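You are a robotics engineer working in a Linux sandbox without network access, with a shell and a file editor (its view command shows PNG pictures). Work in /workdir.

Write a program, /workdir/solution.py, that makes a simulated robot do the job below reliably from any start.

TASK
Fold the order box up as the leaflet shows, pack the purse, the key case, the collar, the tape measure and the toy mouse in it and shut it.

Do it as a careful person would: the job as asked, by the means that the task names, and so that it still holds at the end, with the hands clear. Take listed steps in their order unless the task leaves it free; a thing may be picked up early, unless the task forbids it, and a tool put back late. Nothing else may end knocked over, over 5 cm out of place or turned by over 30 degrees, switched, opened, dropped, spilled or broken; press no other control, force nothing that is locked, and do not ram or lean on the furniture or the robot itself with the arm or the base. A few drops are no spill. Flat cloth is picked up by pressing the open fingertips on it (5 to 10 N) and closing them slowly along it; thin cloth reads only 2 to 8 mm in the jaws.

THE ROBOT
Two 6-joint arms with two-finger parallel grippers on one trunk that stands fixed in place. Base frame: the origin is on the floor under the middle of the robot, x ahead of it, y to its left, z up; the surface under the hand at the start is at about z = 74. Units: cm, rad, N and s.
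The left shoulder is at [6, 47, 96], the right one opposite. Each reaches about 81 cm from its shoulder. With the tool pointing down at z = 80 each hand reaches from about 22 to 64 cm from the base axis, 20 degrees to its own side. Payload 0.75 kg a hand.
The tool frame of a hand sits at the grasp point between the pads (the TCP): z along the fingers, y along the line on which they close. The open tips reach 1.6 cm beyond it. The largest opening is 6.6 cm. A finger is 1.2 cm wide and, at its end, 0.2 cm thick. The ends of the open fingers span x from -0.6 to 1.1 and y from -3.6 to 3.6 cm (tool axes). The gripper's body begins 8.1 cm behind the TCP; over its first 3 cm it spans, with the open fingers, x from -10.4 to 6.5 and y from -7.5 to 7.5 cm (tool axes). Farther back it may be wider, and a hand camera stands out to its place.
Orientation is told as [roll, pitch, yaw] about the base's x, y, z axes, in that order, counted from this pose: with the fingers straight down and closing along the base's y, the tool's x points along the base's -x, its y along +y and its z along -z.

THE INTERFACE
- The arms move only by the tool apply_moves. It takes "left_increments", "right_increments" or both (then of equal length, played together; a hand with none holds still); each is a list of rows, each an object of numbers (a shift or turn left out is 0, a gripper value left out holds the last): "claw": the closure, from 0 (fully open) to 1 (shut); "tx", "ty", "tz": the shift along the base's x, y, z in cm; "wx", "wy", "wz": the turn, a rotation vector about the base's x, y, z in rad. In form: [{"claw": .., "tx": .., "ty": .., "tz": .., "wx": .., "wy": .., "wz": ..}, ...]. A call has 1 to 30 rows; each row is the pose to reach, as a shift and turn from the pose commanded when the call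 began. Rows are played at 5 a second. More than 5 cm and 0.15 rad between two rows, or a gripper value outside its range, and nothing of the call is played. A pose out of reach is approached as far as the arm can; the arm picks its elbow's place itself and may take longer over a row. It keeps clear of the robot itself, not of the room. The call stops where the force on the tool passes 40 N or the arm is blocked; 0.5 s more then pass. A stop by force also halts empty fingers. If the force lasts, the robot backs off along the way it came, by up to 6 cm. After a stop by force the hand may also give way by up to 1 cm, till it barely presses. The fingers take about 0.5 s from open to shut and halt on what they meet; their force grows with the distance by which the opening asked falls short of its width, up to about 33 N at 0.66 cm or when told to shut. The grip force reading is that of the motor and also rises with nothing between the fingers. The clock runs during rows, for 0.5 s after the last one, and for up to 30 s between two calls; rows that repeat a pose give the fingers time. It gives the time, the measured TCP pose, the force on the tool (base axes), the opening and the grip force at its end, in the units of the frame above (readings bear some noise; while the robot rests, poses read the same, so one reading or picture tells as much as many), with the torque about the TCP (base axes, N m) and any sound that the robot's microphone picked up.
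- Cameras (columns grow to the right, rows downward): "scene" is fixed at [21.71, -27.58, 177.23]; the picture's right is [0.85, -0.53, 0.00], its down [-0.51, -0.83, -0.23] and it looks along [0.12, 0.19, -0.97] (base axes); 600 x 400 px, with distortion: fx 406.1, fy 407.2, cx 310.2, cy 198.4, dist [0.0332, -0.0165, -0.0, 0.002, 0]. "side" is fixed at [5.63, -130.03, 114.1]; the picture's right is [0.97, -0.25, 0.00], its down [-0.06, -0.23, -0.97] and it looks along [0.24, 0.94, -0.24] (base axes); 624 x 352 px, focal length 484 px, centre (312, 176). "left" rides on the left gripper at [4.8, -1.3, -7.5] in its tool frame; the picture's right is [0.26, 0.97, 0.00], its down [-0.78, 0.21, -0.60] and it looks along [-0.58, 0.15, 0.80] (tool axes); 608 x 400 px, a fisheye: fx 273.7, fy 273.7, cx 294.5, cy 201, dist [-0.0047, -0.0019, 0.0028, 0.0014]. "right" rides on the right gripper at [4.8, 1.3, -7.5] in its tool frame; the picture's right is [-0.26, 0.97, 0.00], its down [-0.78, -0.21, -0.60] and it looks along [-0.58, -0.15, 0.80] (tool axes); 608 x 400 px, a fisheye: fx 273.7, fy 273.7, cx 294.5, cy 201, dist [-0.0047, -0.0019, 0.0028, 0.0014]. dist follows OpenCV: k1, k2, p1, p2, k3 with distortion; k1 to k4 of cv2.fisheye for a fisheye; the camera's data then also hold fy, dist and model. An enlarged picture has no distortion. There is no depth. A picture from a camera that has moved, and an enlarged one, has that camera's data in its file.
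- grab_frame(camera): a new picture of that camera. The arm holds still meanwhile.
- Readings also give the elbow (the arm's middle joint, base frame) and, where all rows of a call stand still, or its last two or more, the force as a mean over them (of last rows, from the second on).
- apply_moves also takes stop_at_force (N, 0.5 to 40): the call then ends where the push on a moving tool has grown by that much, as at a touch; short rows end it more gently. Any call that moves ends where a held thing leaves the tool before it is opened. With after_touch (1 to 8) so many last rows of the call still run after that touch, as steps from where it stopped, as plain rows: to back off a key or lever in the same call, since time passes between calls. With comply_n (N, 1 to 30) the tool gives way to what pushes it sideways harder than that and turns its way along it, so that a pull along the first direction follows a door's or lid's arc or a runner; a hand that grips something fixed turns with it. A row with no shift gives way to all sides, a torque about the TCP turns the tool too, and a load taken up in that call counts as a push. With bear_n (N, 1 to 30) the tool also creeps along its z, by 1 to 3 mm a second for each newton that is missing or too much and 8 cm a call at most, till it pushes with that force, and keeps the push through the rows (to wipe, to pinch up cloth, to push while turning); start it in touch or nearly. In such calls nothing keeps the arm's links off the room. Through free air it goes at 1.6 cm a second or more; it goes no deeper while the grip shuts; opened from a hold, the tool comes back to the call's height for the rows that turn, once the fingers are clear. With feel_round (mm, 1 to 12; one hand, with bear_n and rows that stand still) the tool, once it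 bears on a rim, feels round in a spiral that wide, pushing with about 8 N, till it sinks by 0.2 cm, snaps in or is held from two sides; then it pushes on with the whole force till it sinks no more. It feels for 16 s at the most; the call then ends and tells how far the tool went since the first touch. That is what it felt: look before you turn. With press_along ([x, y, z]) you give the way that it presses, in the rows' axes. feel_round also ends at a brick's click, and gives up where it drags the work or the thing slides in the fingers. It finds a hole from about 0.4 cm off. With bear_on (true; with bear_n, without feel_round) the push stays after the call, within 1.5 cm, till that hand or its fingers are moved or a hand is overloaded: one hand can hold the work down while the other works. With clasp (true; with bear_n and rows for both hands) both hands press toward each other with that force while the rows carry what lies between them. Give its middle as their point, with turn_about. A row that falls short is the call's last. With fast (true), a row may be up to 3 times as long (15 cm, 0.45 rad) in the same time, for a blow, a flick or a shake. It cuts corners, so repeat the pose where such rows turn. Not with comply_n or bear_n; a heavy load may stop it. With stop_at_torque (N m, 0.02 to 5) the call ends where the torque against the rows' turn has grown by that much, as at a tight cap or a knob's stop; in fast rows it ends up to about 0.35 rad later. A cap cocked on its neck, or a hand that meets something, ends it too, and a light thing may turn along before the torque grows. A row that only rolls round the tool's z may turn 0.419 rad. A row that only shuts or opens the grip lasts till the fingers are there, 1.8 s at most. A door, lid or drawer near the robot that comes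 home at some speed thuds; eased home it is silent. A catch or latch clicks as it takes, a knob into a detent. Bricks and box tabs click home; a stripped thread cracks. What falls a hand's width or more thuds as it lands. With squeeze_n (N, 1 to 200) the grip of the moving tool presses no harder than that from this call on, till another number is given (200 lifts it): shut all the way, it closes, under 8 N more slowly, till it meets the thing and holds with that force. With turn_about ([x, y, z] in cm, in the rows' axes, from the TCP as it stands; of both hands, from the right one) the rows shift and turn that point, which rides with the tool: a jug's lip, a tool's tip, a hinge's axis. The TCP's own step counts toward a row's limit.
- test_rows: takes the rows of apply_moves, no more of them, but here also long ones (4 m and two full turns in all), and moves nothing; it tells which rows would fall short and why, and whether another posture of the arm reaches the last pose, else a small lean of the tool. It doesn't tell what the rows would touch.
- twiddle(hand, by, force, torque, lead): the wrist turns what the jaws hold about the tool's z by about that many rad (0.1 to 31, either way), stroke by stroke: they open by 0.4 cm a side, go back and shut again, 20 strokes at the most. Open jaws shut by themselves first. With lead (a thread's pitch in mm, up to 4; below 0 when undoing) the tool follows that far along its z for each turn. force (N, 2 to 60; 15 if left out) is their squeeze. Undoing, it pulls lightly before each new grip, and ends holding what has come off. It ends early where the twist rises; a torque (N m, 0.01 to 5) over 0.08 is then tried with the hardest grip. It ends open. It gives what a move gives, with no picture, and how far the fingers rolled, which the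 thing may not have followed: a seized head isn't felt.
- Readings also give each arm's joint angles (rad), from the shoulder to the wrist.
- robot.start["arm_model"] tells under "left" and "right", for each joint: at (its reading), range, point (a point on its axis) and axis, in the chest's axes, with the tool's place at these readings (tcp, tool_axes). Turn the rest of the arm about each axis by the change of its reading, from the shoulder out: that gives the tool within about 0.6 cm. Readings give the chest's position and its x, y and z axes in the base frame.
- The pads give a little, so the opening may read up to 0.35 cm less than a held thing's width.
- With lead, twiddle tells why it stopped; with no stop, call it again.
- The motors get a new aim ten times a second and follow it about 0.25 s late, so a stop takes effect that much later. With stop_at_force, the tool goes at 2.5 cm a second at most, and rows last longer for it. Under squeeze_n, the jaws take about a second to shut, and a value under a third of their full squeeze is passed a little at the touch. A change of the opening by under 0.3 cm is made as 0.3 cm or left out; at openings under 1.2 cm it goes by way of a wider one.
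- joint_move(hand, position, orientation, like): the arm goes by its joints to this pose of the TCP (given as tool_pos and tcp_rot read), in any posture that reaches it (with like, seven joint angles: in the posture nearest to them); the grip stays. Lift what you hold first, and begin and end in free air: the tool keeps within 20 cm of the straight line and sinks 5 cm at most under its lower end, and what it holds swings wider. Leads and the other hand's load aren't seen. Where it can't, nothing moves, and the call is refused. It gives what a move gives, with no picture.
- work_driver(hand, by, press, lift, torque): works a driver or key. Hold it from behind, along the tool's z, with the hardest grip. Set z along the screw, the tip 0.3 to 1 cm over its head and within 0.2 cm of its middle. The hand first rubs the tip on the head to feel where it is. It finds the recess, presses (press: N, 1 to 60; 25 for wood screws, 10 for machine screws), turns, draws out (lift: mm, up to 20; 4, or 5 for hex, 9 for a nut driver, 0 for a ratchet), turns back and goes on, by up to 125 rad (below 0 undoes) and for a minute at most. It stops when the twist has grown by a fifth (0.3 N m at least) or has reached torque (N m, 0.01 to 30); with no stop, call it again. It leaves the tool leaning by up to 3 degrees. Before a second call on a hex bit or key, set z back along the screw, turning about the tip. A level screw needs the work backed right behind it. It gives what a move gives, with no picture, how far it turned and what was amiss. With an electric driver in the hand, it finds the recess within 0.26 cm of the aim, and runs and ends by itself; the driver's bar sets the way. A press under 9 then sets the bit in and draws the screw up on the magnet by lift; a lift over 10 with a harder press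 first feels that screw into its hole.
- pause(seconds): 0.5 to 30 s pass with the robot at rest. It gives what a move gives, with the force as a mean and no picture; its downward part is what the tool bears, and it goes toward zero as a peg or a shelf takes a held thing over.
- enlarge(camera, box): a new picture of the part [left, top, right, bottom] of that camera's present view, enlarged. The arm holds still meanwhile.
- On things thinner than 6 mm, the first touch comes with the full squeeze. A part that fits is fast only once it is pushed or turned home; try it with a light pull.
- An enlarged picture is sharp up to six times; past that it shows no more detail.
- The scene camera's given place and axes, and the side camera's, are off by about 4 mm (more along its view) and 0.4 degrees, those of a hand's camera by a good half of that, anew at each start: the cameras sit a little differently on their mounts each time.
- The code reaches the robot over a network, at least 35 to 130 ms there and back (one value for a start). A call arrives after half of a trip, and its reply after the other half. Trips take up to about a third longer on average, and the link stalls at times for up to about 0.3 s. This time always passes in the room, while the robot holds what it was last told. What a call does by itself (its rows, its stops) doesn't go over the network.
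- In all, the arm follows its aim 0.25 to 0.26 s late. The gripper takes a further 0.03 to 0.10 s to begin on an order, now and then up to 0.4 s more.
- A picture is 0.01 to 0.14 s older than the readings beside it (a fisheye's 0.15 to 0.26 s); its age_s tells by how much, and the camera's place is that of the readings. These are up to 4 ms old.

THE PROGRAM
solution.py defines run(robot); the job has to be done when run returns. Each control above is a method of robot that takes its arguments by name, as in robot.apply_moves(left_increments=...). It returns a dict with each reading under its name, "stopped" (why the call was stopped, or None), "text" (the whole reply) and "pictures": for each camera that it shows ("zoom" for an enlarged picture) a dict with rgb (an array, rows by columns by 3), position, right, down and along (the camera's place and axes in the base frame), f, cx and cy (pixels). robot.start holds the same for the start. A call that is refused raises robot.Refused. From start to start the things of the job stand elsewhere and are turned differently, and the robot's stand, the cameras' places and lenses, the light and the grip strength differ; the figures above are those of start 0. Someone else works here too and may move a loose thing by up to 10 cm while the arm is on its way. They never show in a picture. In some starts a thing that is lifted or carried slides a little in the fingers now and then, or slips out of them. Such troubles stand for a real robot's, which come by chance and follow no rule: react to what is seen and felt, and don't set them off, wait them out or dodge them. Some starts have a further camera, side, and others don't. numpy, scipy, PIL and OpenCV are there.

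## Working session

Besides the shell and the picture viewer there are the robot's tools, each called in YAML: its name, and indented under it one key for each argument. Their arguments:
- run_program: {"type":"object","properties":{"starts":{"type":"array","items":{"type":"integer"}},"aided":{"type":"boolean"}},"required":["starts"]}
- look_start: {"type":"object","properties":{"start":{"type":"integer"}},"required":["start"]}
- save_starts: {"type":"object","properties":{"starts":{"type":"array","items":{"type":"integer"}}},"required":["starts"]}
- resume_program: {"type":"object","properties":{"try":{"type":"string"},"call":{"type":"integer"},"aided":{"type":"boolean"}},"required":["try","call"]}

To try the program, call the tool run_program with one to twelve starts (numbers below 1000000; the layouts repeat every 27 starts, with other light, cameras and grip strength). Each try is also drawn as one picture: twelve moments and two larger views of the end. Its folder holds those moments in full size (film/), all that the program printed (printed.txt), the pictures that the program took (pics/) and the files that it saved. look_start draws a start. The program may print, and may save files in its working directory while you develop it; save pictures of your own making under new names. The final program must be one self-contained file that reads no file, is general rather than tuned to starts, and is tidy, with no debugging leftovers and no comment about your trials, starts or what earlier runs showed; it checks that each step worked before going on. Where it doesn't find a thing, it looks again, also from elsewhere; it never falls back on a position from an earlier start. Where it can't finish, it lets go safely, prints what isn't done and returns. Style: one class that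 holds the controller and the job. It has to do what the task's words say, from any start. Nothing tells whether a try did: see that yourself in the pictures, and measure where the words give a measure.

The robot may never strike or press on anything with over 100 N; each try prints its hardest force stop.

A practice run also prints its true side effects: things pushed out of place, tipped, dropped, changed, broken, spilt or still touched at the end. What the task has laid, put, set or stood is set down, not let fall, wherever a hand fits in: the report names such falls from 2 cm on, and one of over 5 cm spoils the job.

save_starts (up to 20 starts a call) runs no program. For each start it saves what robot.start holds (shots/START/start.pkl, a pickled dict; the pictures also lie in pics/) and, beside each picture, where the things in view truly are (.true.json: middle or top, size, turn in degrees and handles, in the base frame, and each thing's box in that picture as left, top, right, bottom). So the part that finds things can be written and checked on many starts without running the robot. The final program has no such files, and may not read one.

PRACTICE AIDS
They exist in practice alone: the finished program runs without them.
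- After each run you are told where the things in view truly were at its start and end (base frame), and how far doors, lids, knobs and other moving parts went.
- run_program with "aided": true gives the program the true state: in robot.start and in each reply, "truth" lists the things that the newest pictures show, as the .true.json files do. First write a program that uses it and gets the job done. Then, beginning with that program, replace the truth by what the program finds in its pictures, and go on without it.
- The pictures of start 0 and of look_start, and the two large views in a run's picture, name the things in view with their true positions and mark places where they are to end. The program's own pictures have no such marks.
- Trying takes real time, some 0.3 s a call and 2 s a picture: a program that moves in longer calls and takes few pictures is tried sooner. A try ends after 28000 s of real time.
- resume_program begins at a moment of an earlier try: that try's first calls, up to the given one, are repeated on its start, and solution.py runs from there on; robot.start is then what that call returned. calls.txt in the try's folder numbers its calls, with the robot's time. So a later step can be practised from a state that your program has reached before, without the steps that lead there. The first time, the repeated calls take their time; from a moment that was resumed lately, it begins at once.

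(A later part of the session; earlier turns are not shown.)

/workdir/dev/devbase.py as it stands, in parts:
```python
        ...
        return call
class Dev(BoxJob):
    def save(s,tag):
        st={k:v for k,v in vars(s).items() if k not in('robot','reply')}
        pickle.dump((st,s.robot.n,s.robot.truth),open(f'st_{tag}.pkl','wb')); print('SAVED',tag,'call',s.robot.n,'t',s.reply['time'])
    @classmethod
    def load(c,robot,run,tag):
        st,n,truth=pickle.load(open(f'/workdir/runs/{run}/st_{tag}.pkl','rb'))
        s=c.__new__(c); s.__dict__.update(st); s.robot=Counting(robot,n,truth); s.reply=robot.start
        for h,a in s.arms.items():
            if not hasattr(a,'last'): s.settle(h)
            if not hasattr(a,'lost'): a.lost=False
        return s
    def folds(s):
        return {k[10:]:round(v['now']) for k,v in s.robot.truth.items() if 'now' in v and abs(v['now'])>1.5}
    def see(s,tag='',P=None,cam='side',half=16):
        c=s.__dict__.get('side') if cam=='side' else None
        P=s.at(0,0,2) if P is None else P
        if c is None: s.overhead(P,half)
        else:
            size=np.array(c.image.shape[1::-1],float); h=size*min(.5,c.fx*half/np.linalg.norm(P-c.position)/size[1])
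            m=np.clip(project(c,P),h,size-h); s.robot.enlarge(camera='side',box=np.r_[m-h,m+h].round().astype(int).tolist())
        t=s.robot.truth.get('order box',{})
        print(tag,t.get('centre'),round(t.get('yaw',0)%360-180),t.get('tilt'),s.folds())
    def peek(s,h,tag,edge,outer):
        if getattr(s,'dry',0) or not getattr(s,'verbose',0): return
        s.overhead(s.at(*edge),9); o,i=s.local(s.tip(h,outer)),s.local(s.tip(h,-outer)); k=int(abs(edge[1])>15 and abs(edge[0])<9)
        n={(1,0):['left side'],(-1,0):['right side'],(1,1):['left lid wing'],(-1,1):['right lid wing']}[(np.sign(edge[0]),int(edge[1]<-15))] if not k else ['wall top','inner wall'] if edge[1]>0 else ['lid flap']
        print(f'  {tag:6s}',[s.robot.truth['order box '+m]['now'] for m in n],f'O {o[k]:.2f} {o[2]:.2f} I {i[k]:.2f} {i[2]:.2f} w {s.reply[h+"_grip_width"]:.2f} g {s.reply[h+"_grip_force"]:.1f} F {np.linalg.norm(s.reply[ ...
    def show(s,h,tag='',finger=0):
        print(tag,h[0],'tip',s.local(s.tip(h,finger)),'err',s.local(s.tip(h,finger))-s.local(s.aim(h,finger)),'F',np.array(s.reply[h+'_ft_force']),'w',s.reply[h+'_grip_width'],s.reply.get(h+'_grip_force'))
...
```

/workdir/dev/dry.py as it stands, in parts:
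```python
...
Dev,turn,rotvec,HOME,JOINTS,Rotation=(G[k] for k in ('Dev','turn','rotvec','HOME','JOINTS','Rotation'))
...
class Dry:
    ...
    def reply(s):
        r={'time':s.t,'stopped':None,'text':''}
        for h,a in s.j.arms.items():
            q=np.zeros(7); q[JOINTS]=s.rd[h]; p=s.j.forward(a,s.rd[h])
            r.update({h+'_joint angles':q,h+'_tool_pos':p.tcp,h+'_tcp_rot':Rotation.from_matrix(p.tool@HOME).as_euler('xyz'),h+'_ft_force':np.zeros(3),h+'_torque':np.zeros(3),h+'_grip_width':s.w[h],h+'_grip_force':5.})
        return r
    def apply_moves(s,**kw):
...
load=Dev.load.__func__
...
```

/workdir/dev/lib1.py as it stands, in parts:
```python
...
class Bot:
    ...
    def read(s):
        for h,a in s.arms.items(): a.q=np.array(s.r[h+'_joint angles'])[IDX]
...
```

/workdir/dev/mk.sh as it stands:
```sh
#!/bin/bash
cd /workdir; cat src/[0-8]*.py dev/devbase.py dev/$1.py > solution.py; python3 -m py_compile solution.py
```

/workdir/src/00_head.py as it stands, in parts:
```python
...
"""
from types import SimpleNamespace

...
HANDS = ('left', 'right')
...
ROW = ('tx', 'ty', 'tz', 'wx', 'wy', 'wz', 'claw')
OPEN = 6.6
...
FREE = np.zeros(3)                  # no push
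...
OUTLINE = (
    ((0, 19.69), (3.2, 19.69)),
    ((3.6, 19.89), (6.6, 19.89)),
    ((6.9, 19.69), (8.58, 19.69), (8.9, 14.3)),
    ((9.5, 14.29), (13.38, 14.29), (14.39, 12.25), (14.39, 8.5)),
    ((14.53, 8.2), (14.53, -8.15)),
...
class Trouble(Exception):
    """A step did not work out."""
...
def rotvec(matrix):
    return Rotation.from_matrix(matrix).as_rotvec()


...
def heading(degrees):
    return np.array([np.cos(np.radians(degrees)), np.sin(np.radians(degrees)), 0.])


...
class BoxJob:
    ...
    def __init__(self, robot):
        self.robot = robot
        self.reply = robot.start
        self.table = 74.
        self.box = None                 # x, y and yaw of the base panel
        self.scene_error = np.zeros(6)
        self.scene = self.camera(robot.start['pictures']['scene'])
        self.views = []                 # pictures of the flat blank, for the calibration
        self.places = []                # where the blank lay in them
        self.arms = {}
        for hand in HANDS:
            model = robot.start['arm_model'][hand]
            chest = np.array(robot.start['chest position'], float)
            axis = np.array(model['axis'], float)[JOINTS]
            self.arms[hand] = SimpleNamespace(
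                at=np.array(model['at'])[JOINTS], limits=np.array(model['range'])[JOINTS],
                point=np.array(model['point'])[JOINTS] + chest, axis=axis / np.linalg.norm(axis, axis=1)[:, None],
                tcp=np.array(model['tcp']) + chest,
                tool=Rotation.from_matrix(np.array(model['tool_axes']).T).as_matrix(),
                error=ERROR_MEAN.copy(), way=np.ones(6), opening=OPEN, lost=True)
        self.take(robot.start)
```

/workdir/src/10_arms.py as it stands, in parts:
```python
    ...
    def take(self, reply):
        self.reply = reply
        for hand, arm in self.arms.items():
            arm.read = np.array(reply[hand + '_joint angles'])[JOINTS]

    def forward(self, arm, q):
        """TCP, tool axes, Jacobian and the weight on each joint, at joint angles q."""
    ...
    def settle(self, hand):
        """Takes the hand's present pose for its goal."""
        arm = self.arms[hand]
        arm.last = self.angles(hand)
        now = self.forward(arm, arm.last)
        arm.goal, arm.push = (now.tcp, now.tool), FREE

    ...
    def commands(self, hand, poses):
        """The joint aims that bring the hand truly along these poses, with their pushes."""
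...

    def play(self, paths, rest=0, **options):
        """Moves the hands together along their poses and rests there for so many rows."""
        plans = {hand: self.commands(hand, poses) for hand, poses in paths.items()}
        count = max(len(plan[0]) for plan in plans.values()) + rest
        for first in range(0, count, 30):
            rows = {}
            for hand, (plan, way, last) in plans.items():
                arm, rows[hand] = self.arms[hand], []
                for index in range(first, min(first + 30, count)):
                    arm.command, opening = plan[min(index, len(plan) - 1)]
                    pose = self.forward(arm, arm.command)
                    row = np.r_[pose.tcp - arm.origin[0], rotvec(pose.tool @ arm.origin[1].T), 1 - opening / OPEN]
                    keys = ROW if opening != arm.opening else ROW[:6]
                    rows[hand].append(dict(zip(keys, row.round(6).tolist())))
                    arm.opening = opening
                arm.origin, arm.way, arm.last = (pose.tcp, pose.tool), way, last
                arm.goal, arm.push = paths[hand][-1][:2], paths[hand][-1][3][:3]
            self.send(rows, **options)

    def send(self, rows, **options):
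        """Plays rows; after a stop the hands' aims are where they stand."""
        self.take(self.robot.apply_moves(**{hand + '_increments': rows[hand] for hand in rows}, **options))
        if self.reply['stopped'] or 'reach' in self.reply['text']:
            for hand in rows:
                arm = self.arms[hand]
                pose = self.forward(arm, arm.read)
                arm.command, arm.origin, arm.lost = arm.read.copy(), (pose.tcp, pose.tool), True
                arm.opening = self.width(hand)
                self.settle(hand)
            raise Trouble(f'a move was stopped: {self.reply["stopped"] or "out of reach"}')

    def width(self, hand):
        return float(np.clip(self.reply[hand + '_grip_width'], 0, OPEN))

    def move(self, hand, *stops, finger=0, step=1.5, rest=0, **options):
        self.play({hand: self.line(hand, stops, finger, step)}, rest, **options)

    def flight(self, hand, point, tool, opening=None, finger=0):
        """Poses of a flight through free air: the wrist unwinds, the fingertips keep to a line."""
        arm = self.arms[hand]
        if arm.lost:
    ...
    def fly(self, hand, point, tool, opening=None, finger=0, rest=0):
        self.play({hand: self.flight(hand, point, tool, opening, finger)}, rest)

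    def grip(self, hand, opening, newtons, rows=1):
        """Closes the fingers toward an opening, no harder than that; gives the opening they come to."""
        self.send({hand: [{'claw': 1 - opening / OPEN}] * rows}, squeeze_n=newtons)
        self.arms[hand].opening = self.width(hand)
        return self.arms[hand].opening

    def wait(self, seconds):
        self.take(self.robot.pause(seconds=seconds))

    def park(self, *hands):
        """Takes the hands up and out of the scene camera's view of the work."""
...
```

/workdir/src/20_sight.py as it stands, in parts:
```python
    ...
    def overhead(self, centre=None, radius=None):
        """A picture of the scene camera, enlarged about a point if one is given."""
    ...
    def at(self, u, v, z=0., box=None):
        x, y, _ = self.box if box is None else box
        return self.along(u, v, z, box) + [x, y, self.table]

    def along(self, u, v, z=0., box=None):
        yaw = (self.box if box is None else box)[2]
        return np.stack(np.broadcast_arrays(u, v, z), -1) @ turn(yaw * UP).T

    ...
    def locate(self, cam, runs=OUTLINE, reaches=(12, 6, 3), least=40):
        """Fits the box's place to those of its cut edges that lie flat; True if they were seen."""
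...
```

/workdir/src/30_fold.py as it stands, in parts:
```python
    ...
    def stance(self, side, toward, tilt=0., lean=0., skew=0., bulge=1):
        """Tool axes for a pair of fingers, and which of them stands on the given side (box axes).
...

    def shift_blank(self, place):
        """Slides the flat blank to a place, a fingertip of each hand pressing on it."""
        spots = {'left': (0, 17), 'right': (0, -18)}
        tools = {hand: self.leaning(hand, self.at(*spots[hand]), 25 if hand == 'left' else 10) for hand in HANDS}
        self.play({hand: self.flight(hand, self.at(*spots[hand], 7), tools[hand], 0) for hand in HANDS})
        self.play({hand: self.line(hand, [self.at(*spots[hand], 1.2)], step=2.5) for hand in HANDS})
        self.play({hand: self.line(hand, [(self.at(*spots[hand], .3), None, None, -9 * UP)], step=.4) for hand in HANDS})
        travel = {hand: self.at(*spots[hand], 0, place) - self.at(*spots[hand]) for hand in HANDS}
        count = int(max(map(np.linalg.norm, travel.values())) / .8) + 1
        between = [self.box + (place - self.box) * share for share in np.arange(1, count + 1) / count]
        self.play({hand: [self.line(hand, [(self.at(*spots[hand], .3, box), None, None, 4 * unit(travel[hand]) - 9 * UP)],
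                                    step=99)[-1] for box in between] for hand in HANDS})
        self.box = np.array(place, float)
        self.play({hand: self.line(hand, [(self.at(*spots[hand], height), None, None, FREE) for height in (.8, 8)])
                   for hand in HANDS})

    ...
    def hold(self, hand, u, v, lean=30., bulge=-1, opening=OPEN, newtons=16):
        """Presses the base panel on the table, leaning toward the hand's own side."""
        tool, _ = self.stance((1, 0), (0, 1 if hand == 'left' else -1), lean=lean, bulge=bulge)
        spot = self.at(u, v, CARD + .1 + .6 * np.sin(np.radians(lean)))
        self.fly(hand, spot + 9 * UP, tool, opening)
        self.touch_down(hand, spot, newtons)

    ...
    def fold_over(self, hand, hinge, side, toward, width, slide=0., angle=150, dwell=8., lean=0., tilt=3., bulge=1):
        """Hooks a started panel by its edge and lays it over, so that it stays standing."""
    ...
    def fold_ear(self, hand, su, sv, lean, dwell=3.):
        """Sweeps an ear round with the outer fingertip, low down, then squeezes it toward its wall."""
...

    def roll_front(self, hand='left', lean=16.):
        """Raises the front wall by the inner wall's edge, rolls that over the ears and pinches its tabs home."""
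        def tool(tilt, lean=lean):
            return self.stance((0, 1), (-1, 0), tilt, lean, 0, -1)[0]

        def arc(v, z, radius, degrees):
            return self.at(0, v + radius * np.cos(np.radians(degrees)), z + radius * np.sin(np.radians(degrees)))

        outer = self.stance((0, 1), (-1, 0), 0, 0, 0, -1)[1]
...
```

View /workdir/dev/v.png

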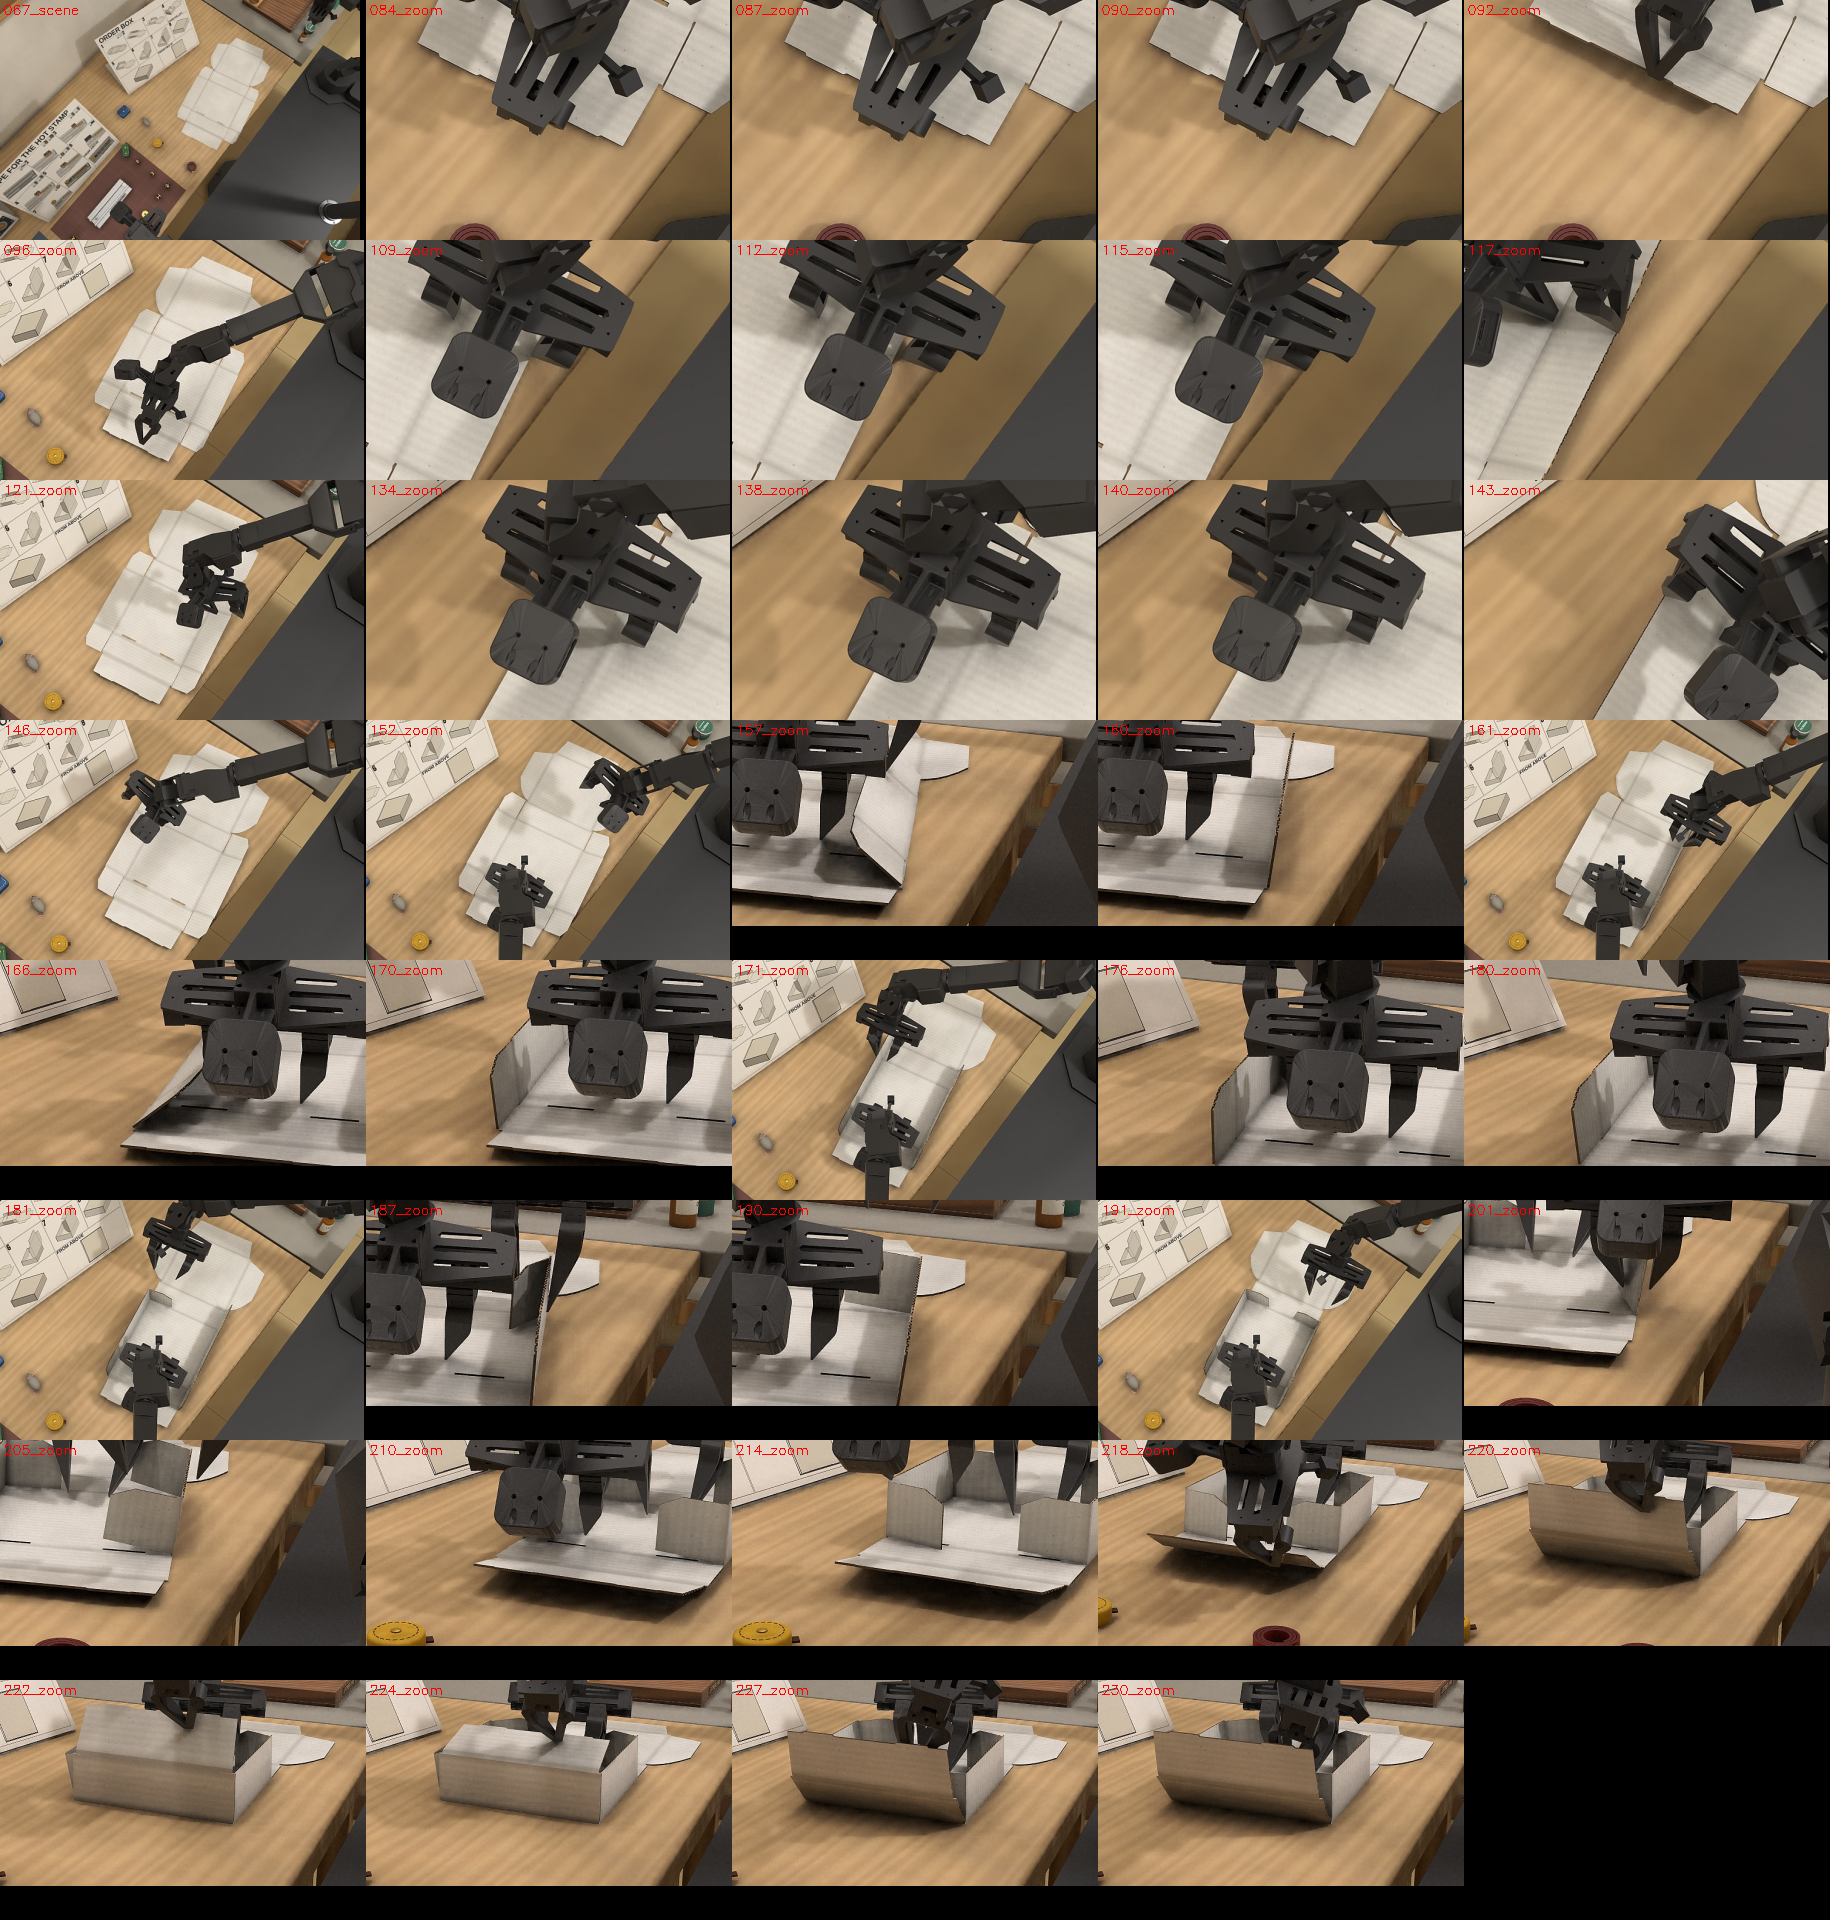

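```bash
cd /workdir && python3 - <<'EOF'
import re
p='src/30_fold.py'; s=open(p).read()
i=s.index('    def roll_front(')
s=s[:i]+'''    def raise_front(self, hand='left'):
        """Hooks the inner wall's edge and lifts the front wall against the ears, which sets its crease."""
        def arc(radius, degrees):
            return self.at(0, 8.45 + radius * np.cos(np.radians(degrees)), radius * np.sin(np.radians(degrees)))

        tool, outer = self.stance((0, 1), (-1, 0), 30, 0, 0, -1)
        self.fly(hand, self.at(0, 20.6, 7), tool, OPEN, outer)
        self.move(hand, self.at(0, 20.6, 1.5), finger=outer, step=3)
        self.move(hand, self.at(0, 20.6, .4), self.at(0, 18.2, .5), arc(9.7, 15),
                  *(arc(9.6, degrees) for degrees in (30, 45, 60, 75, 90, 102)), finger=outer, step=.9)
        self.see('  up', self.at(0, 8, 4), half=11)
        self.wait(2)
        self.move(hand, arc(9.6, 75), arc(10.5, 55), arc(14, 48), finger=outer, step=2)
        self.see('  free', self.at(0, 10, 4), half=11)

    def roll_front(self, hand='left', lean=14.):
        """Rolls the inner wall over the ears with one finger while the other backs the wall; pinches the tabs home."""
        def tool(tilt):
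            return self.stance((0, 1), (-1, 0), tilt, lean, 0, -1)[0]

        def stop(v, z, tilt, opening, newtons=0., degrees=0.):
            return self.at(0, v, z), tool(tilt), opening, newtons * self.along(0, *heading(degrees)[:2])

        inner = -self.stance((0, 1), (-1, 0), 0, 0, 0, -1)[1]
        self.fly(hand, self.at(0, 17.5, 8), tool(12), 5.4, inner)
        self.move(hand, self.at(0, 14, 8), self.at(0, 10.5, 9.2), stop(6.6, 9.4, 12, 5.4, 3, 200),
                  stop(5.3, 8.4, 12, 5.4, 4, 230), stop(4.5, 7.1, 11, 5.4, 4, 250), finger=inner, step=.9)
        self.see('  over', self.at(0, 8, 4), half=11)
        self.move(hand, stop(4.2, 5.6, 10, 5, 4, 270), stop(4.4, 4.3, 6, 4.4, 4, 270), finger=inner, step=.7)
        self.see('  down', self.at(0, 8, 4), half=11)
        self.move(hand, stop(5.25, 2.85, 3, 3.4, 3, 270), stop(6.6, 1.85, 0, 2.), stop(7.5, 1.6, 0, 1.25),
                  finger=inner, step=.5)
        self.see('  nearly', self.at(0, 8, 4), half=11)
        self.move(hand, (self.at(0, 8.2, 1.6), None, .9))
        self.grip(hand, 0, 20)
        self.show(hand, '  pinched')
        self.see('  pinched', self.at(0, 8, 4), half=11)
        self.grip(hand, 3, 200)
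        self.move(hand, self.at(0, 8.2, 10))
        self.see('  free', self.at(0, 8, 4), half=11)
'''
s=s.replace('''    def shift_blank(self, place):
        """Slides the flat blank to a place, a fingertip of each hand pressing on it."""
        spots = {'left': (0, 17), 'right': (0, -18)}
''','''    def shift_blank(self, place, front=11):
        """Slides the flat blank to a place, a fingertip of each hand pressing on it."""
        spots = {'left': (0, front), 'right': (0, -18)}
''')
open(p,'w').write(s)
EOF
cat > dev/x2.py <<'EOF'
def run(robot):
    j=Dev.load(robot,'050_start4','s'); at=j.at; dry=getattr(j,'dry',0)
    def refit(runs=OUTLINE):
        if not dry: b=j.box.copy(); print('refit',j.locate(j.overhead(at(0,-7),30),runs),(j.box-b)*[1,1,57],j.folds())
    FLAT=OUTLINE[6:]
    def crack(*args,roll=33):
        for k in range(3):
            ok=j.crack('right',*args,roll=roll); print('crack',args[0],ok); refit()
            if ok or dry: break
    crack((-2.2,19.69),(0,1),5.39,(1,0),1,roll=39)
    j.move('right',at(0,-10,12),step=3)
    j.shift_blank(np.array([43.7,-11,0])); j.park('left'); refit()
    crack((-14.53,-4),(-1,0),5.43,(0,-1),-1)
    crack((13.45,-23),(1,0),4.65,(0,-1),-1,roll=30)
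    crack((-13.45,-23),(-1,0),4.65,(0,-1),-1)
    crack((0,-34.7),(0,-1),4.6,(1,0),1)
    j.shift_blank(np.array([39.5,-9,0])); j.park('left'); refit()
    crack((14.53,-5),(1,0),5.43,(0,-1),-1,roll=31)
    j.move('right',at(-5,-15,14),step=3); j.save('k')
    j.hold('left',0,5,28,1,opening=4,newtons=18); refit(FLAT); j.save('c')
    print('near'); j.fold_over('right',(-9.1,-2),(-1,0),(0,-1),5.43,slide=4,lean=6,tilt=8,angle=145); refit(FLAT)
    print('far'); j.fold_over('right',(9.1,-3),(1,0),(0,-1),5.43,slide=2,lean=16,angle=154); refit(FLAT)
    j.save('w')
    for su in (1,-1):
        print('ear',su); j.fold_ear('right',su,-1,18); refit(FLAT)
    j.save('e')
    j.move('left',(at(0,5,.6),None,None,FREE),at(0,8,12),step=3)
    j.hold('right',0,-3.6,35,1,opening=0,newtons=18); j.see('held'); j.save('r')
    for su in (-1,1):
        print('ear',su); j.fold_ear('left',su,1,30 if su>0 else 20)
    j.save('f')
    j.raise_front(); j.save('u')
    j.roll_front(); j.save('g')
EOF
dev/mk.sh x2; python3 dev/dry.py 2>&1 | grep "!!\|dry\|Error\|Trouble"
```

```text
  !! t=244 hands 4.7 table 9.3 platform 1.3 elbow 1.86 ['right']
dry end t= 379.20000000000033
```

resume_program:
  try: "050_start4"
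  call: 48
  aided: true

```text
start 4: the program crashed; ended at 350 s after 153 calls; force stops 0; side effects: order box is still touched; picture: runs/053_start4/film.png
truly, at the start (base frame, cm): order box middle [42.6, -7.2, 74.1], turned 177.0 degrees; purse middle [69.6, 16.9, 74.9], turned -94.0 degrees; order box inside top [42.6, -7.3, 74.2], turned 177.0 degrees; key case middle [57.1, 29.5, 74.9], turned 137.0 degrees; collar middle [30.9, 17.4, 74.8], turned 144.0 degrees; tape measure middle [48.4, 18.5, 74.8], turned -140.0 degrees; toy mouse middle [58.8, 14.4, 74.9], turned -17.0 degrees; brass paw type middle [33.8, 30.0, 75.1], turned -90.0 degrees; brass e type middle [41.8, 30.0, 75.1], turned -90.0 degrees; brass h type middle [33.8, 35.5, 75.1], turned -90.0 degrees; brass s type middle [49.8, 30.0, 75.1], turned -90.0 degrees; order box right side middle [30.8, -6.6, 74.1], turned to 0.0 degrees (shut 90.0, open 0.0); thumb nut middle [33.8, 44.0, 74.8], turned -90.0 degrees; order box right front ear middle [31.4, 4.5, 74.1], turned to -0.0 degrees (shut 90.0, open 0.0); order box front wall middle [43.2, 4.0, 74.1], turned to -0.0 degrees (shut 90.0, open 0.0); order box wall top middle [43.3, 6.9, 74.1], turned to -0.0 degrees (shut 90.0, open 0.0)
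truly, at the end (base frame, cm): order box middle [37.6, -8.9, 74.1], turned -179.0 degrees; purse middle [69.6, 16.9, 74.9], turned -94.0 degrees; order box inside top [37.6, -9.0, 74.2], turned -179.0 degrees; key case middle [57.1, 29.5, 74.9], turned 137.0 degrees; collar middle [30.9, 17.4, 74.8], turned 144.0 degrees; tape measure middle [48.4, 18.5, 74.8], turned -140.0 degrees; toy mouse middle [58.8, 14.4, 74.9], turned -17.0 degrees; order box right side middle [25.9, -9.1, 74.7], turned to 13.1 degrees (shut 90.0, open 0.0); order box front wall middle [37.4, 2.3, 74.1], turned to 0.2 degrees (shut 90.0, open 0.0); order box right back ear middle [26.1, -20.2, 74.7], turned to 0.1 degrees (shut 90.0, open 0.0); order box wall top middle [37.4, 5.2, 74.1], turned to 0.1 degrees (shut 90.0, open 0.0); order box inner wall middle [37.3, 8.0, 74.7], turned to 11.7 degrees (shut 90.0, open 0.0); order box left side middle [49.4, -8.7, 74.7], turned to 12.6 degrees (shut 90.0, open 0.0); order box left front ear middle [49.1, 2.5, 74.7], turned to 0.2 degrees (shut 90.0, open 0.0); order box right front ear middle [25.7, 2.0, 74.7], turned to 0.1 degrees (shut 90.0, open 0.0); order box back wall middle [37.8, -20.1, 74.1], turned to 0.0 degrees (shut 90.0, open 0.0)
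truly, parts that move: order box right side turns from 90 (shut) to 0 (open) degrees: 0 at the start, 0 to 34.4 on the way, 13.1 at the end; order box right front ear turns from 90 (shut) to 0 (open) degrees: -0 at the start, -0 to 0.2 on the way, 0.1 at the end; order box front wall turns from 90 (shut) to 0 (open) degrees: -0 at the start, -0.2 to 0.4 on the way, 0.2 at the end; order box wall top turns from 90 (shut) to 0 (open) degrees: -0 at the start, -0 to 10.1 on the way, 0.1 at the end; order box right lid wing turns from 90 (shut) to 0 (open) degrees: 0.3 at the start, 0.1 to 36.9 on the way, 14.7 at the end; order box lid flap turns from 90 (shut) to 0 (open) degrees: 0.1 at the start, 0.1 to 34.4 on the way, 13.3 at the end; order box inner wall turns from 90 (shut) to 0 (open) degrees: 0.1 at the start, -0 to 32.2 on the way, 11.7 at the end; order box left front ear turns from 90 (shut) to 0 (open) degrees: 0 at the start, 0 to 0.2 on the way, 0.2 at the end
 0.34 w 6.20 g 8.5 F 21
  back   [1.4] O 14.04 0.13 I 7.44 0.29 w 6.59 g 0.0 F 26
  bite   [1.4] O 13.79 0.12 I 7.64 0.29 w 6.15 g 12.8 F 21
  rolled [34.0] O 12.60 3.32 I 7.32 0.17 w 5.19 g 3.8 F 14
crack (14.53, -5) True
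refit True [-1.61 -0.04 -0.52] {'right side': 13, 'lid flap': 13, 'inner wall': 12, 'left side': 13, 'right lid wing': 15, 'left lid wing': 12}
SAVED k call 194 t 333.8
refit True [-0.06 -0.16  0.06] {'right side': 13, 'lid flap': 13, 'inner wall': 12, 'left side': 13, 'right lid wing': 15, 'left lid wing': 12}
SAVED c call 198 t 341.5
near
NOTE 201 ["right hand out of reach, approached as far as the arm can: row 1 (row 1: the arm would meet the robot's body; short by 0.5 cm and 0.0 rad)"]
Traceback (most recent call last):
  File "solution.py", line 789, in run
    print('near'); j.fold_over('right',(-9.1,-2),(-1,0),(0,-1),5.43,slide=4,lean=6,tilt=8,angle=145); refit(FLAT)
                   ~~~~~~~~~~~^^^^^^^^^^^^^^^^^^^^^^^^^^^^^^^^^^^^^^^^^^^^^^^^^^^^^^^^^^^^^^^^^^^^^^
  File "solution.py", line 648, in fold_over
    self.move(hand, hinge + (width + .8) * out + .5 * UP, hinge + (width - .7) * out + .6 * UP,
    ~~~~~~~~~^^^^^^^^^^^^^^^^^^^^^^^^^^^^^^^^^^^^^^^^^^^^^^^^^^^^^^^^^^^^^^^^^^^^^^^^^^^^^^^^^^
  File "solution.py", line 291, in move
    self.play({hand: self.line(hand, stops, finger, step)}, rest, **options)
    ~~~~~~~~~^^^^^^^^^^^^^^^^^^^^^^^^^^^^^^^^^^^^^^^^^^^^^^^^^^^^^^^^^^^^^^^
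  File "solution.py", line 273, in play
    self.send(rows, **options)
    ~~~~~~~~~^^^^^^^^^^^^^^^^^
  File "solution.py", line 285, in send
    raise Trouble(f'a move was stopped: {self.reply["stopped"] or "out of reach"}')
<run_path>.Trouble: a move was stopped: out of reach
```

```bash
cd /workdir && grep -v "^  " runs/053_start4/printed.txt | cut -c1-60 | head -24; cat > dev/x2.py <<'EOF'
def run(robot):
    j=Dev.load(robot,'053_start4','k'); at=j.at; dry=getattr(j,'dry',0); j.verbose=0
    def refit(runs=OUTLINE):
        if not dry: b=j.box.copy(); print('refit',j.locate(j.overhead(at(0,-7),30),runs),(j.box-b)*[1,1,57],j.folds())
    FLAT=OUTLINE[6:]
    j.shift_blank(np.array([40.5,-7.5,0])); j.move('right',at(-5,-15,14),step=3)
    j.hold('left',0,5,28,1,opening=4,newtons=18); refit(); j.save('c')
    print('near'); j.fold_over('right',(-9.1,-2),(-1,0),(0,-1),5.43,slide=4,lean=6,tilt=8,angle=145); refit(FLAT)
    print('far'); j.fold_over('right',(9.1,-3),(1,0),(0,-1),5.43,slide=2,lean=16,angle=154); refit(FLAT)
    j.save('w')
    for su in (1,-1):
        print('ear',su); j.fold_ear('right',su,-1,18); refit(FLAT)
    j.save('e')
    j.move('left',(at(0,5,.6),None,None,FREE),at(0,8,12),step=3)
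    j.hold('right',0,-3.6,35,1,opening=0,newtons=18); j.see('held'); j.save('r')
    for su in (-1,1):
        print('ear',su); j.fold_ear('left',su,1,30 if su>0 else 20)
    j.save('f')
    j.raise_front(); j.save('u')
    j.roll_front(); j.save('g')
EOF
dev/mk.sh x2; python3 dev/dry.py 2>&1 | grep "!!\|dry\|Error\|Trouble"
```

```text
crack (-2.2, 19.69) True
refit True [ 0.14 -0.85  0.31] {'inner wall': 12}
refit True [ 0.03 -0.4   2.77] {'inner wall': 12}
crack (-14.53, -4) True
refit True [ 1.    0.33 -0.6 ] {'right side': 13, 'inner wal
crack (13.45, -23) True
refit True [-0.81  0.3  -1.79] {'right side': 13, 'inner wal
crack (-13.45, -23) True
refit True [ 1.24 -0.11  0.86] {'right side': 13, 'inner wal
crack (0, -34.7) True
refit True [0.27 0.46 0.11] {'right side': 13, 'lid flap': 1
refit True [ 0.29 -0.09  1.6 ] {'right side': 13, 'lid flap'
crack (14.53, -5) True
refit True [-1.61 -0.04 -0.52] {'right side': 13, 'lid flap'
SAVED k call 194 t 333.8
refit True [-0.06 -0.16  0.06] {'right side': 13, 'lid flap'
SAVED c call 198 t 341.5
near
NOTE 201 ["right hand out of reach, approached as far as the
Traceback (most recent call last):
<run_path>.Trouble: a move was stopped: out of reach
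dry end t= 167.0
```

resume_program:
  try: "053_start4"
  call: 194
  aided: true

```text
start 4: the program crashed; ended at 427 s after 39 calls; force stops 0; side effects: order box is still touched; order box right side is still touched; order box right back ear is still touched; picture: runs/054_start4/film.png
truly, at the start (base frame, cm): order box middle [42.6, -7.2, 74.1], turned 177.0 degrees; purse middle [69.6, 16.9, 74.9], turned -94.0 degrees; order box inside top [42.6, -7.3, 74.2], turned 177.0 degrees; key case middle [57.1, 29.5, 74.9], turned 137.0 degrees; collar middle [30.9, 17.4, 74.8], turned 144.0 degrees; tape measure middle [48.4, 18.5, 74.8], turned -140.0 degrees; toy mouse middle [58.8, 14.4, 74.9], turned -17.0 degrees; brass paw type middle [33.8, 30.0, 75.1], turned -90.0 degrees; brass e type middle [41.8, 30.0, 75.1], turned -90.0 degrees; brass h type middle [33.8, 35.5, 75.1], turned -90.0 degrees; brass s type middle [49.8, 30.0, 75.1], turned -90.0 degrees; order box right side middle [30.8, -6.6, 74.1], turned to 0.0 degrees (shut 90.0, open 0.0); thumb nut middle [33.8, 44.0, 74.8], turned -90.0 degrees; order box right front ear middle [31.4, 4.5, 74.1], turned to -0.0 degrees (shut 90.0, open 0.0); order box front wall middle [43.2, 4.0, 74.1], turned to -0.0 degrees (shut 90.0, open 0.0); order box wall top middle [43.3, 6.9, 74.1], turned to -0.0 degrees (shut 90.0, open 0.0)
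truly, at the end (base frame, cm): order box middle [40.7, -7.3, 74.1], turned -179.0 degrees; purse middle [69.6, 16.9, 74.9], turned -94.0 degrees; order box inside top [40.7, -7.4, 74.2], turned -179.0 degrees; key case middle [57.1, 29.5, 74.9], turned 137.0 degrees; collar middle [30.9, 17.4, 74.8], turned 144.0 degrees; tape measure middle [48.4, 18.5, 74.8], turned -140.0 degrees; toy mouse middle [58.8, 14.4, 74.9], turned -17.0 degrees; order box right back ear middle [33.2, -13.2, 76.7], turned to 151.0 degrees (shut 90.0, open 0.0); order box front wall middle [40.5, 3.9, 74.1], turned to 0.1 degrees (shut 90.0, open 0.0); order box right side middle [31.7, -7.5, 76.8], turned to 93.0 degrees (shut 90.0, open 0.0); order box wall top middle [40.4, 6.8, 74.1], turned to 0.2 degrees (shut 90.0, open 0.0); order box back wall middle [40.9, -18.5, 74.1], turned to 0.0 degrees (shut 90.0, open 0.0); order box right front ear middle [31.5, 3.7, 76.8], turned to -0.5 degrees (shut 90.0, open 0.0); order box left front ear middle [50.0, 4.0, 76.7], turned to -0.8 degrees (shut 90.0, open 0.0); order box inner wall middle [40.3, 9.6, 74.7], turned to 11.7 degrees (shut 90.0, open 0.0); order box left side middle [50.2, -7.1, 76.8], turned to 82.2 degrees (shut 90.0, open 0.0)
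truly, parts that move: order box right side turns from 90 (shut) to 0 (open) degrees: 0 at the start, 0 to 143.7 on the way, 93 at the end; order box right front ear turns from 90 (shut) to 0 (open) degrees: -0 at the start, -11.9 to 0.2 on the way, -0.5 at the end; order box front wall turns from 90 (shut) to 0 (open) degrees: -0 at the start, -0.2 to 0.4 on the way, 0.1 at the end; order box wall top turns from 90 (shut) to 0 (open) degrees: -0 at the start, -0 to 10.1 on the way, 0.2 at the end; order box right lid wing turns from 90 (shut) to 0 (open) degrees: 0.3 at the start, 0.1 to 36.9 on the way, 14.7 at the end; order box lid flap turns from 90 (shut) to 0 (open) degrees: 0.1 at the start, 0.1 to 34.4 on the way, 13.3 at the end; order box inner wall turns from 90 (shut) to 0 (open) degrees: 0.1 at the start, -0 to 32.2 on the way, 11.7 at the end; order box left front ear turns from 90 (shut) to 0 (open) degrees: 0 at the start, -5.5 to 0.2 on the way, -0.8 at the end

refit True [ 0.2  -0.01 -0.72] {'right side': 85, 'lid flap': 13, 'inner wall': 12, 'left side': 83, 'right lid wing': 15, 'left lid wing': 12}
SAVED w call 220 t 396.1
ear 1
  squeezed [40.5, -7.4, 74.1] 1 0 {'right side': 85, 'lid flap': 13, 'inner wall': 12, 'left side': 83, 'right lid wing': 15, 'left lid wing': 12, 'left back ear': 152}
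  free [40.5, -7.4, 74.1] 1 0 {'right side': 85, 'lid flap': 13, 'inner wall': 12, 'left side': 82, 'right lid wing': 15, 'left lid wing': 12, 'left back ear': 88}
refit True [-0.1   0.04  0.2 ] {'right side': 85, 'lid flap': 13, 'inner wall': 12, 'left side': 82, 'right lid wing': 15, 'left lid wing': 12, 'left back ear': 88}
ear -1
NOTE 233 ['stopped in row 3 (right hand): the held thing left the tool; the commanded pose is now the measured one']
Traceback (most recent call last):
  File "solution.py", line 780, in run
    print('ear',su); j.fold_ear('right',su,-1,18); refit(FLAT)
                     ~~~~~~~~~~^^^^^^^^^^^^^^^^^^
  File "solution.py", line 667, in fold_ear
    self.move(hand, *(spot(4.5 * np.cos(angle), 4.5 * np.sin(angle)) for angle in np.radians([0, 25, 50, 75, 100])),
    ~~~~~~~~~^^^^^^^^^^^^^^^^^^^^^^^^^^^^^^^^^^^^^^^^^^^^^^^^^^^^^^^^^^^^^^^^^^^^^^^^^^^^^^^^^^^^^^^^^^^^^^^^^^^^^^^
  File "solution.py", line 291, in move
    self.play({hand: self.line(hand, stops, finger, step)}, rest, **options)
    ~~~~~~~~~^^^^^^^^^^^^^^^^^^^^^^^^^^^^^^^^^^^^^^^^^^^^^^^^^^^^^^^^^^^^^^^
  File "solution.py", line 273, in play
    self.send(rows, **options)
    ~~~~~~~~~^^^^^^^^^^^^^^^^^
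  File "solution.py", line 285, in send
    raise Trouble(f'a move was stopped: {self.reply["stopped"] or "out of reach"}')
<run_path>.Trouble: a move was stopped: stopped in row 3 (right hand): the held thing left the tool; the commanded pose is now the measured one
```

```bash
cd /workdir && python3 - <<'EOF'
p='src/10_arms.py'; s=open(p).read()
i=s.index('    def play('); k=s.index('    def width(')
s=s[:i]+'''    def play(self, paths, rest=0, **options):
        """Moves the hands together along their poses and rests there for so many rows."""
        plans = {hand: self.commands(hand, poses) for hand, poses in paths.items()}
        count, first = max(len(plan[0]) for plan in plans.values()) + rest, 0
        for _ in range(count + 20):
            if first >= count:
                return
            rows = {}
            for hand, (plan, way, last) in plans.items():
                arm, rows[hand] = self.arms[hand], []
                for index in range(first, min(first + 30, count)):
                    arm.command, opening = plan[min(index, len(plan) - 1)]
                    pose = self.forward(arm, arm.command)
                    row = np.r_[pose.tcp - arm.origin[0], rotvec(pose.tool @ arm.origin[1].T), 1 - opening / OPEN]
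                    keys = ROW if opening != arm.opening else ROW[:6]
                    rows[hand].append(dict(zip(keys, row.round(6).tolist())))
                    arm.opening = opening
                arm.origin, arm.way, arm.last = (pose.tcp, pose.tool), way, last
                arm.goal, arm.push = paths[hand][-1][:2], paths[hand][-1][3][:3]
            first += self.send(rows, **options)
        raise Trouble('a move keeps being stopped')

    def send(self, rows, **options):
        """Plays rows and tells how many are done; card that slips from between the fingers is no trouble."""
        before = self.reply
        self.take(self.robot.apply_moves(**{hand + '_increments': rows[hand] for hand in rows}, **options))
        if not self.reply['stopped'] and 'reach' not in self.reply['text']:
            return 30
        for hand in rows:
            arm = self.arms[hand]
            pose = self.forward(arm, arm.read)
            arm.command, arm.origin, arm.lost = arm.read.copy(), (pose.tcp, pose.tool), True
            arm.opening = self.width(hand)
        for h in HANDS: print('   STOP', h, before[h + '_ft_force'], self.reply[h + '_ft_force'], self.width(h))
        slipped = re.search(r'row (\\d+).*held thing left', self.reply['stopped'] or '')
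        if slipped and not self.carrying:
            return int(slipped[1]) - 1
        for hand in rows:
            self.settle(hand)
        raise Trouble(f'a move was stopped: {self.reply["stopped"] or "out of reach"}')

'''+s[k:]
open(p,'w').write(s)
p='src/00_head.py'; s=open(p).read()
s=s.replace('from types import','import re\nfrom types import').replace("        self.arms = {}\n","        self.carrying = False\n        self.arms = {}\n")
open(p,'w').write(s)
p='dev/devbase.py'; s=open(p).read()
s=s.replace("class Dev(BoxJob):\n","class Dev(BoxJob):\n    carrying=False\n")
s=s.replace("return {k[10:]:round(v['now']) for k,v in s.robot.truth.items() if 'now' in v and abs(v['now'])>1.5}",
"return ' '.join(''.join(w[0] for w in k[10:].split()).upper()+str(round(v['now'])) for k,v in sorted(s.robot.truth.items(),key=lambda kv:kv[0].split()[-1]) if 'now' in v and abs(v['now'])>1.5)")
open(p,'w').write(s)
EOF
cat > dev/x2.py <<'EOF'
def run(robot):
    j=Dev.load(robot,'054_start4','w'); at=j.at; dry=getattr(j,'dry',0); j.verbose=0
    def refit(runs=OUTLINE):
        if not dry: b=j.box.copy(); print('refit',j.locate(j.overhead(at(0,-7),30),runs),(j.box-b)*[1,1,57],j.folds())
    FLAT=OUTLINE[6:]
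    for su in (1,-1):
        print('ear',su); j.fold_ear('right',su,-1,18); refit(FLAT)
    j.save('e')
    j.move('left',(at(0,5,.6),None,None,FREE),at(0,8,12),step=3)
    j.hold('right',0,-3.6,35,1,opening=0,newtons=18); j.see('held'); j.save('r')
    for su in (-1,1):
        print('ear',su); j.fold_ear('left',su,1,30 if su>0 else 20)
    j.save('f')
    j.raise_front(); j.save('u')
    j.roll_front(); j.save('g')
EOF
dev/mk.sh x2; python3 dev/dry.py 2>&1 | grep "!!\|dry\|Error\|Trouble"
```

```text
dry end t= 106.39999999999998
```

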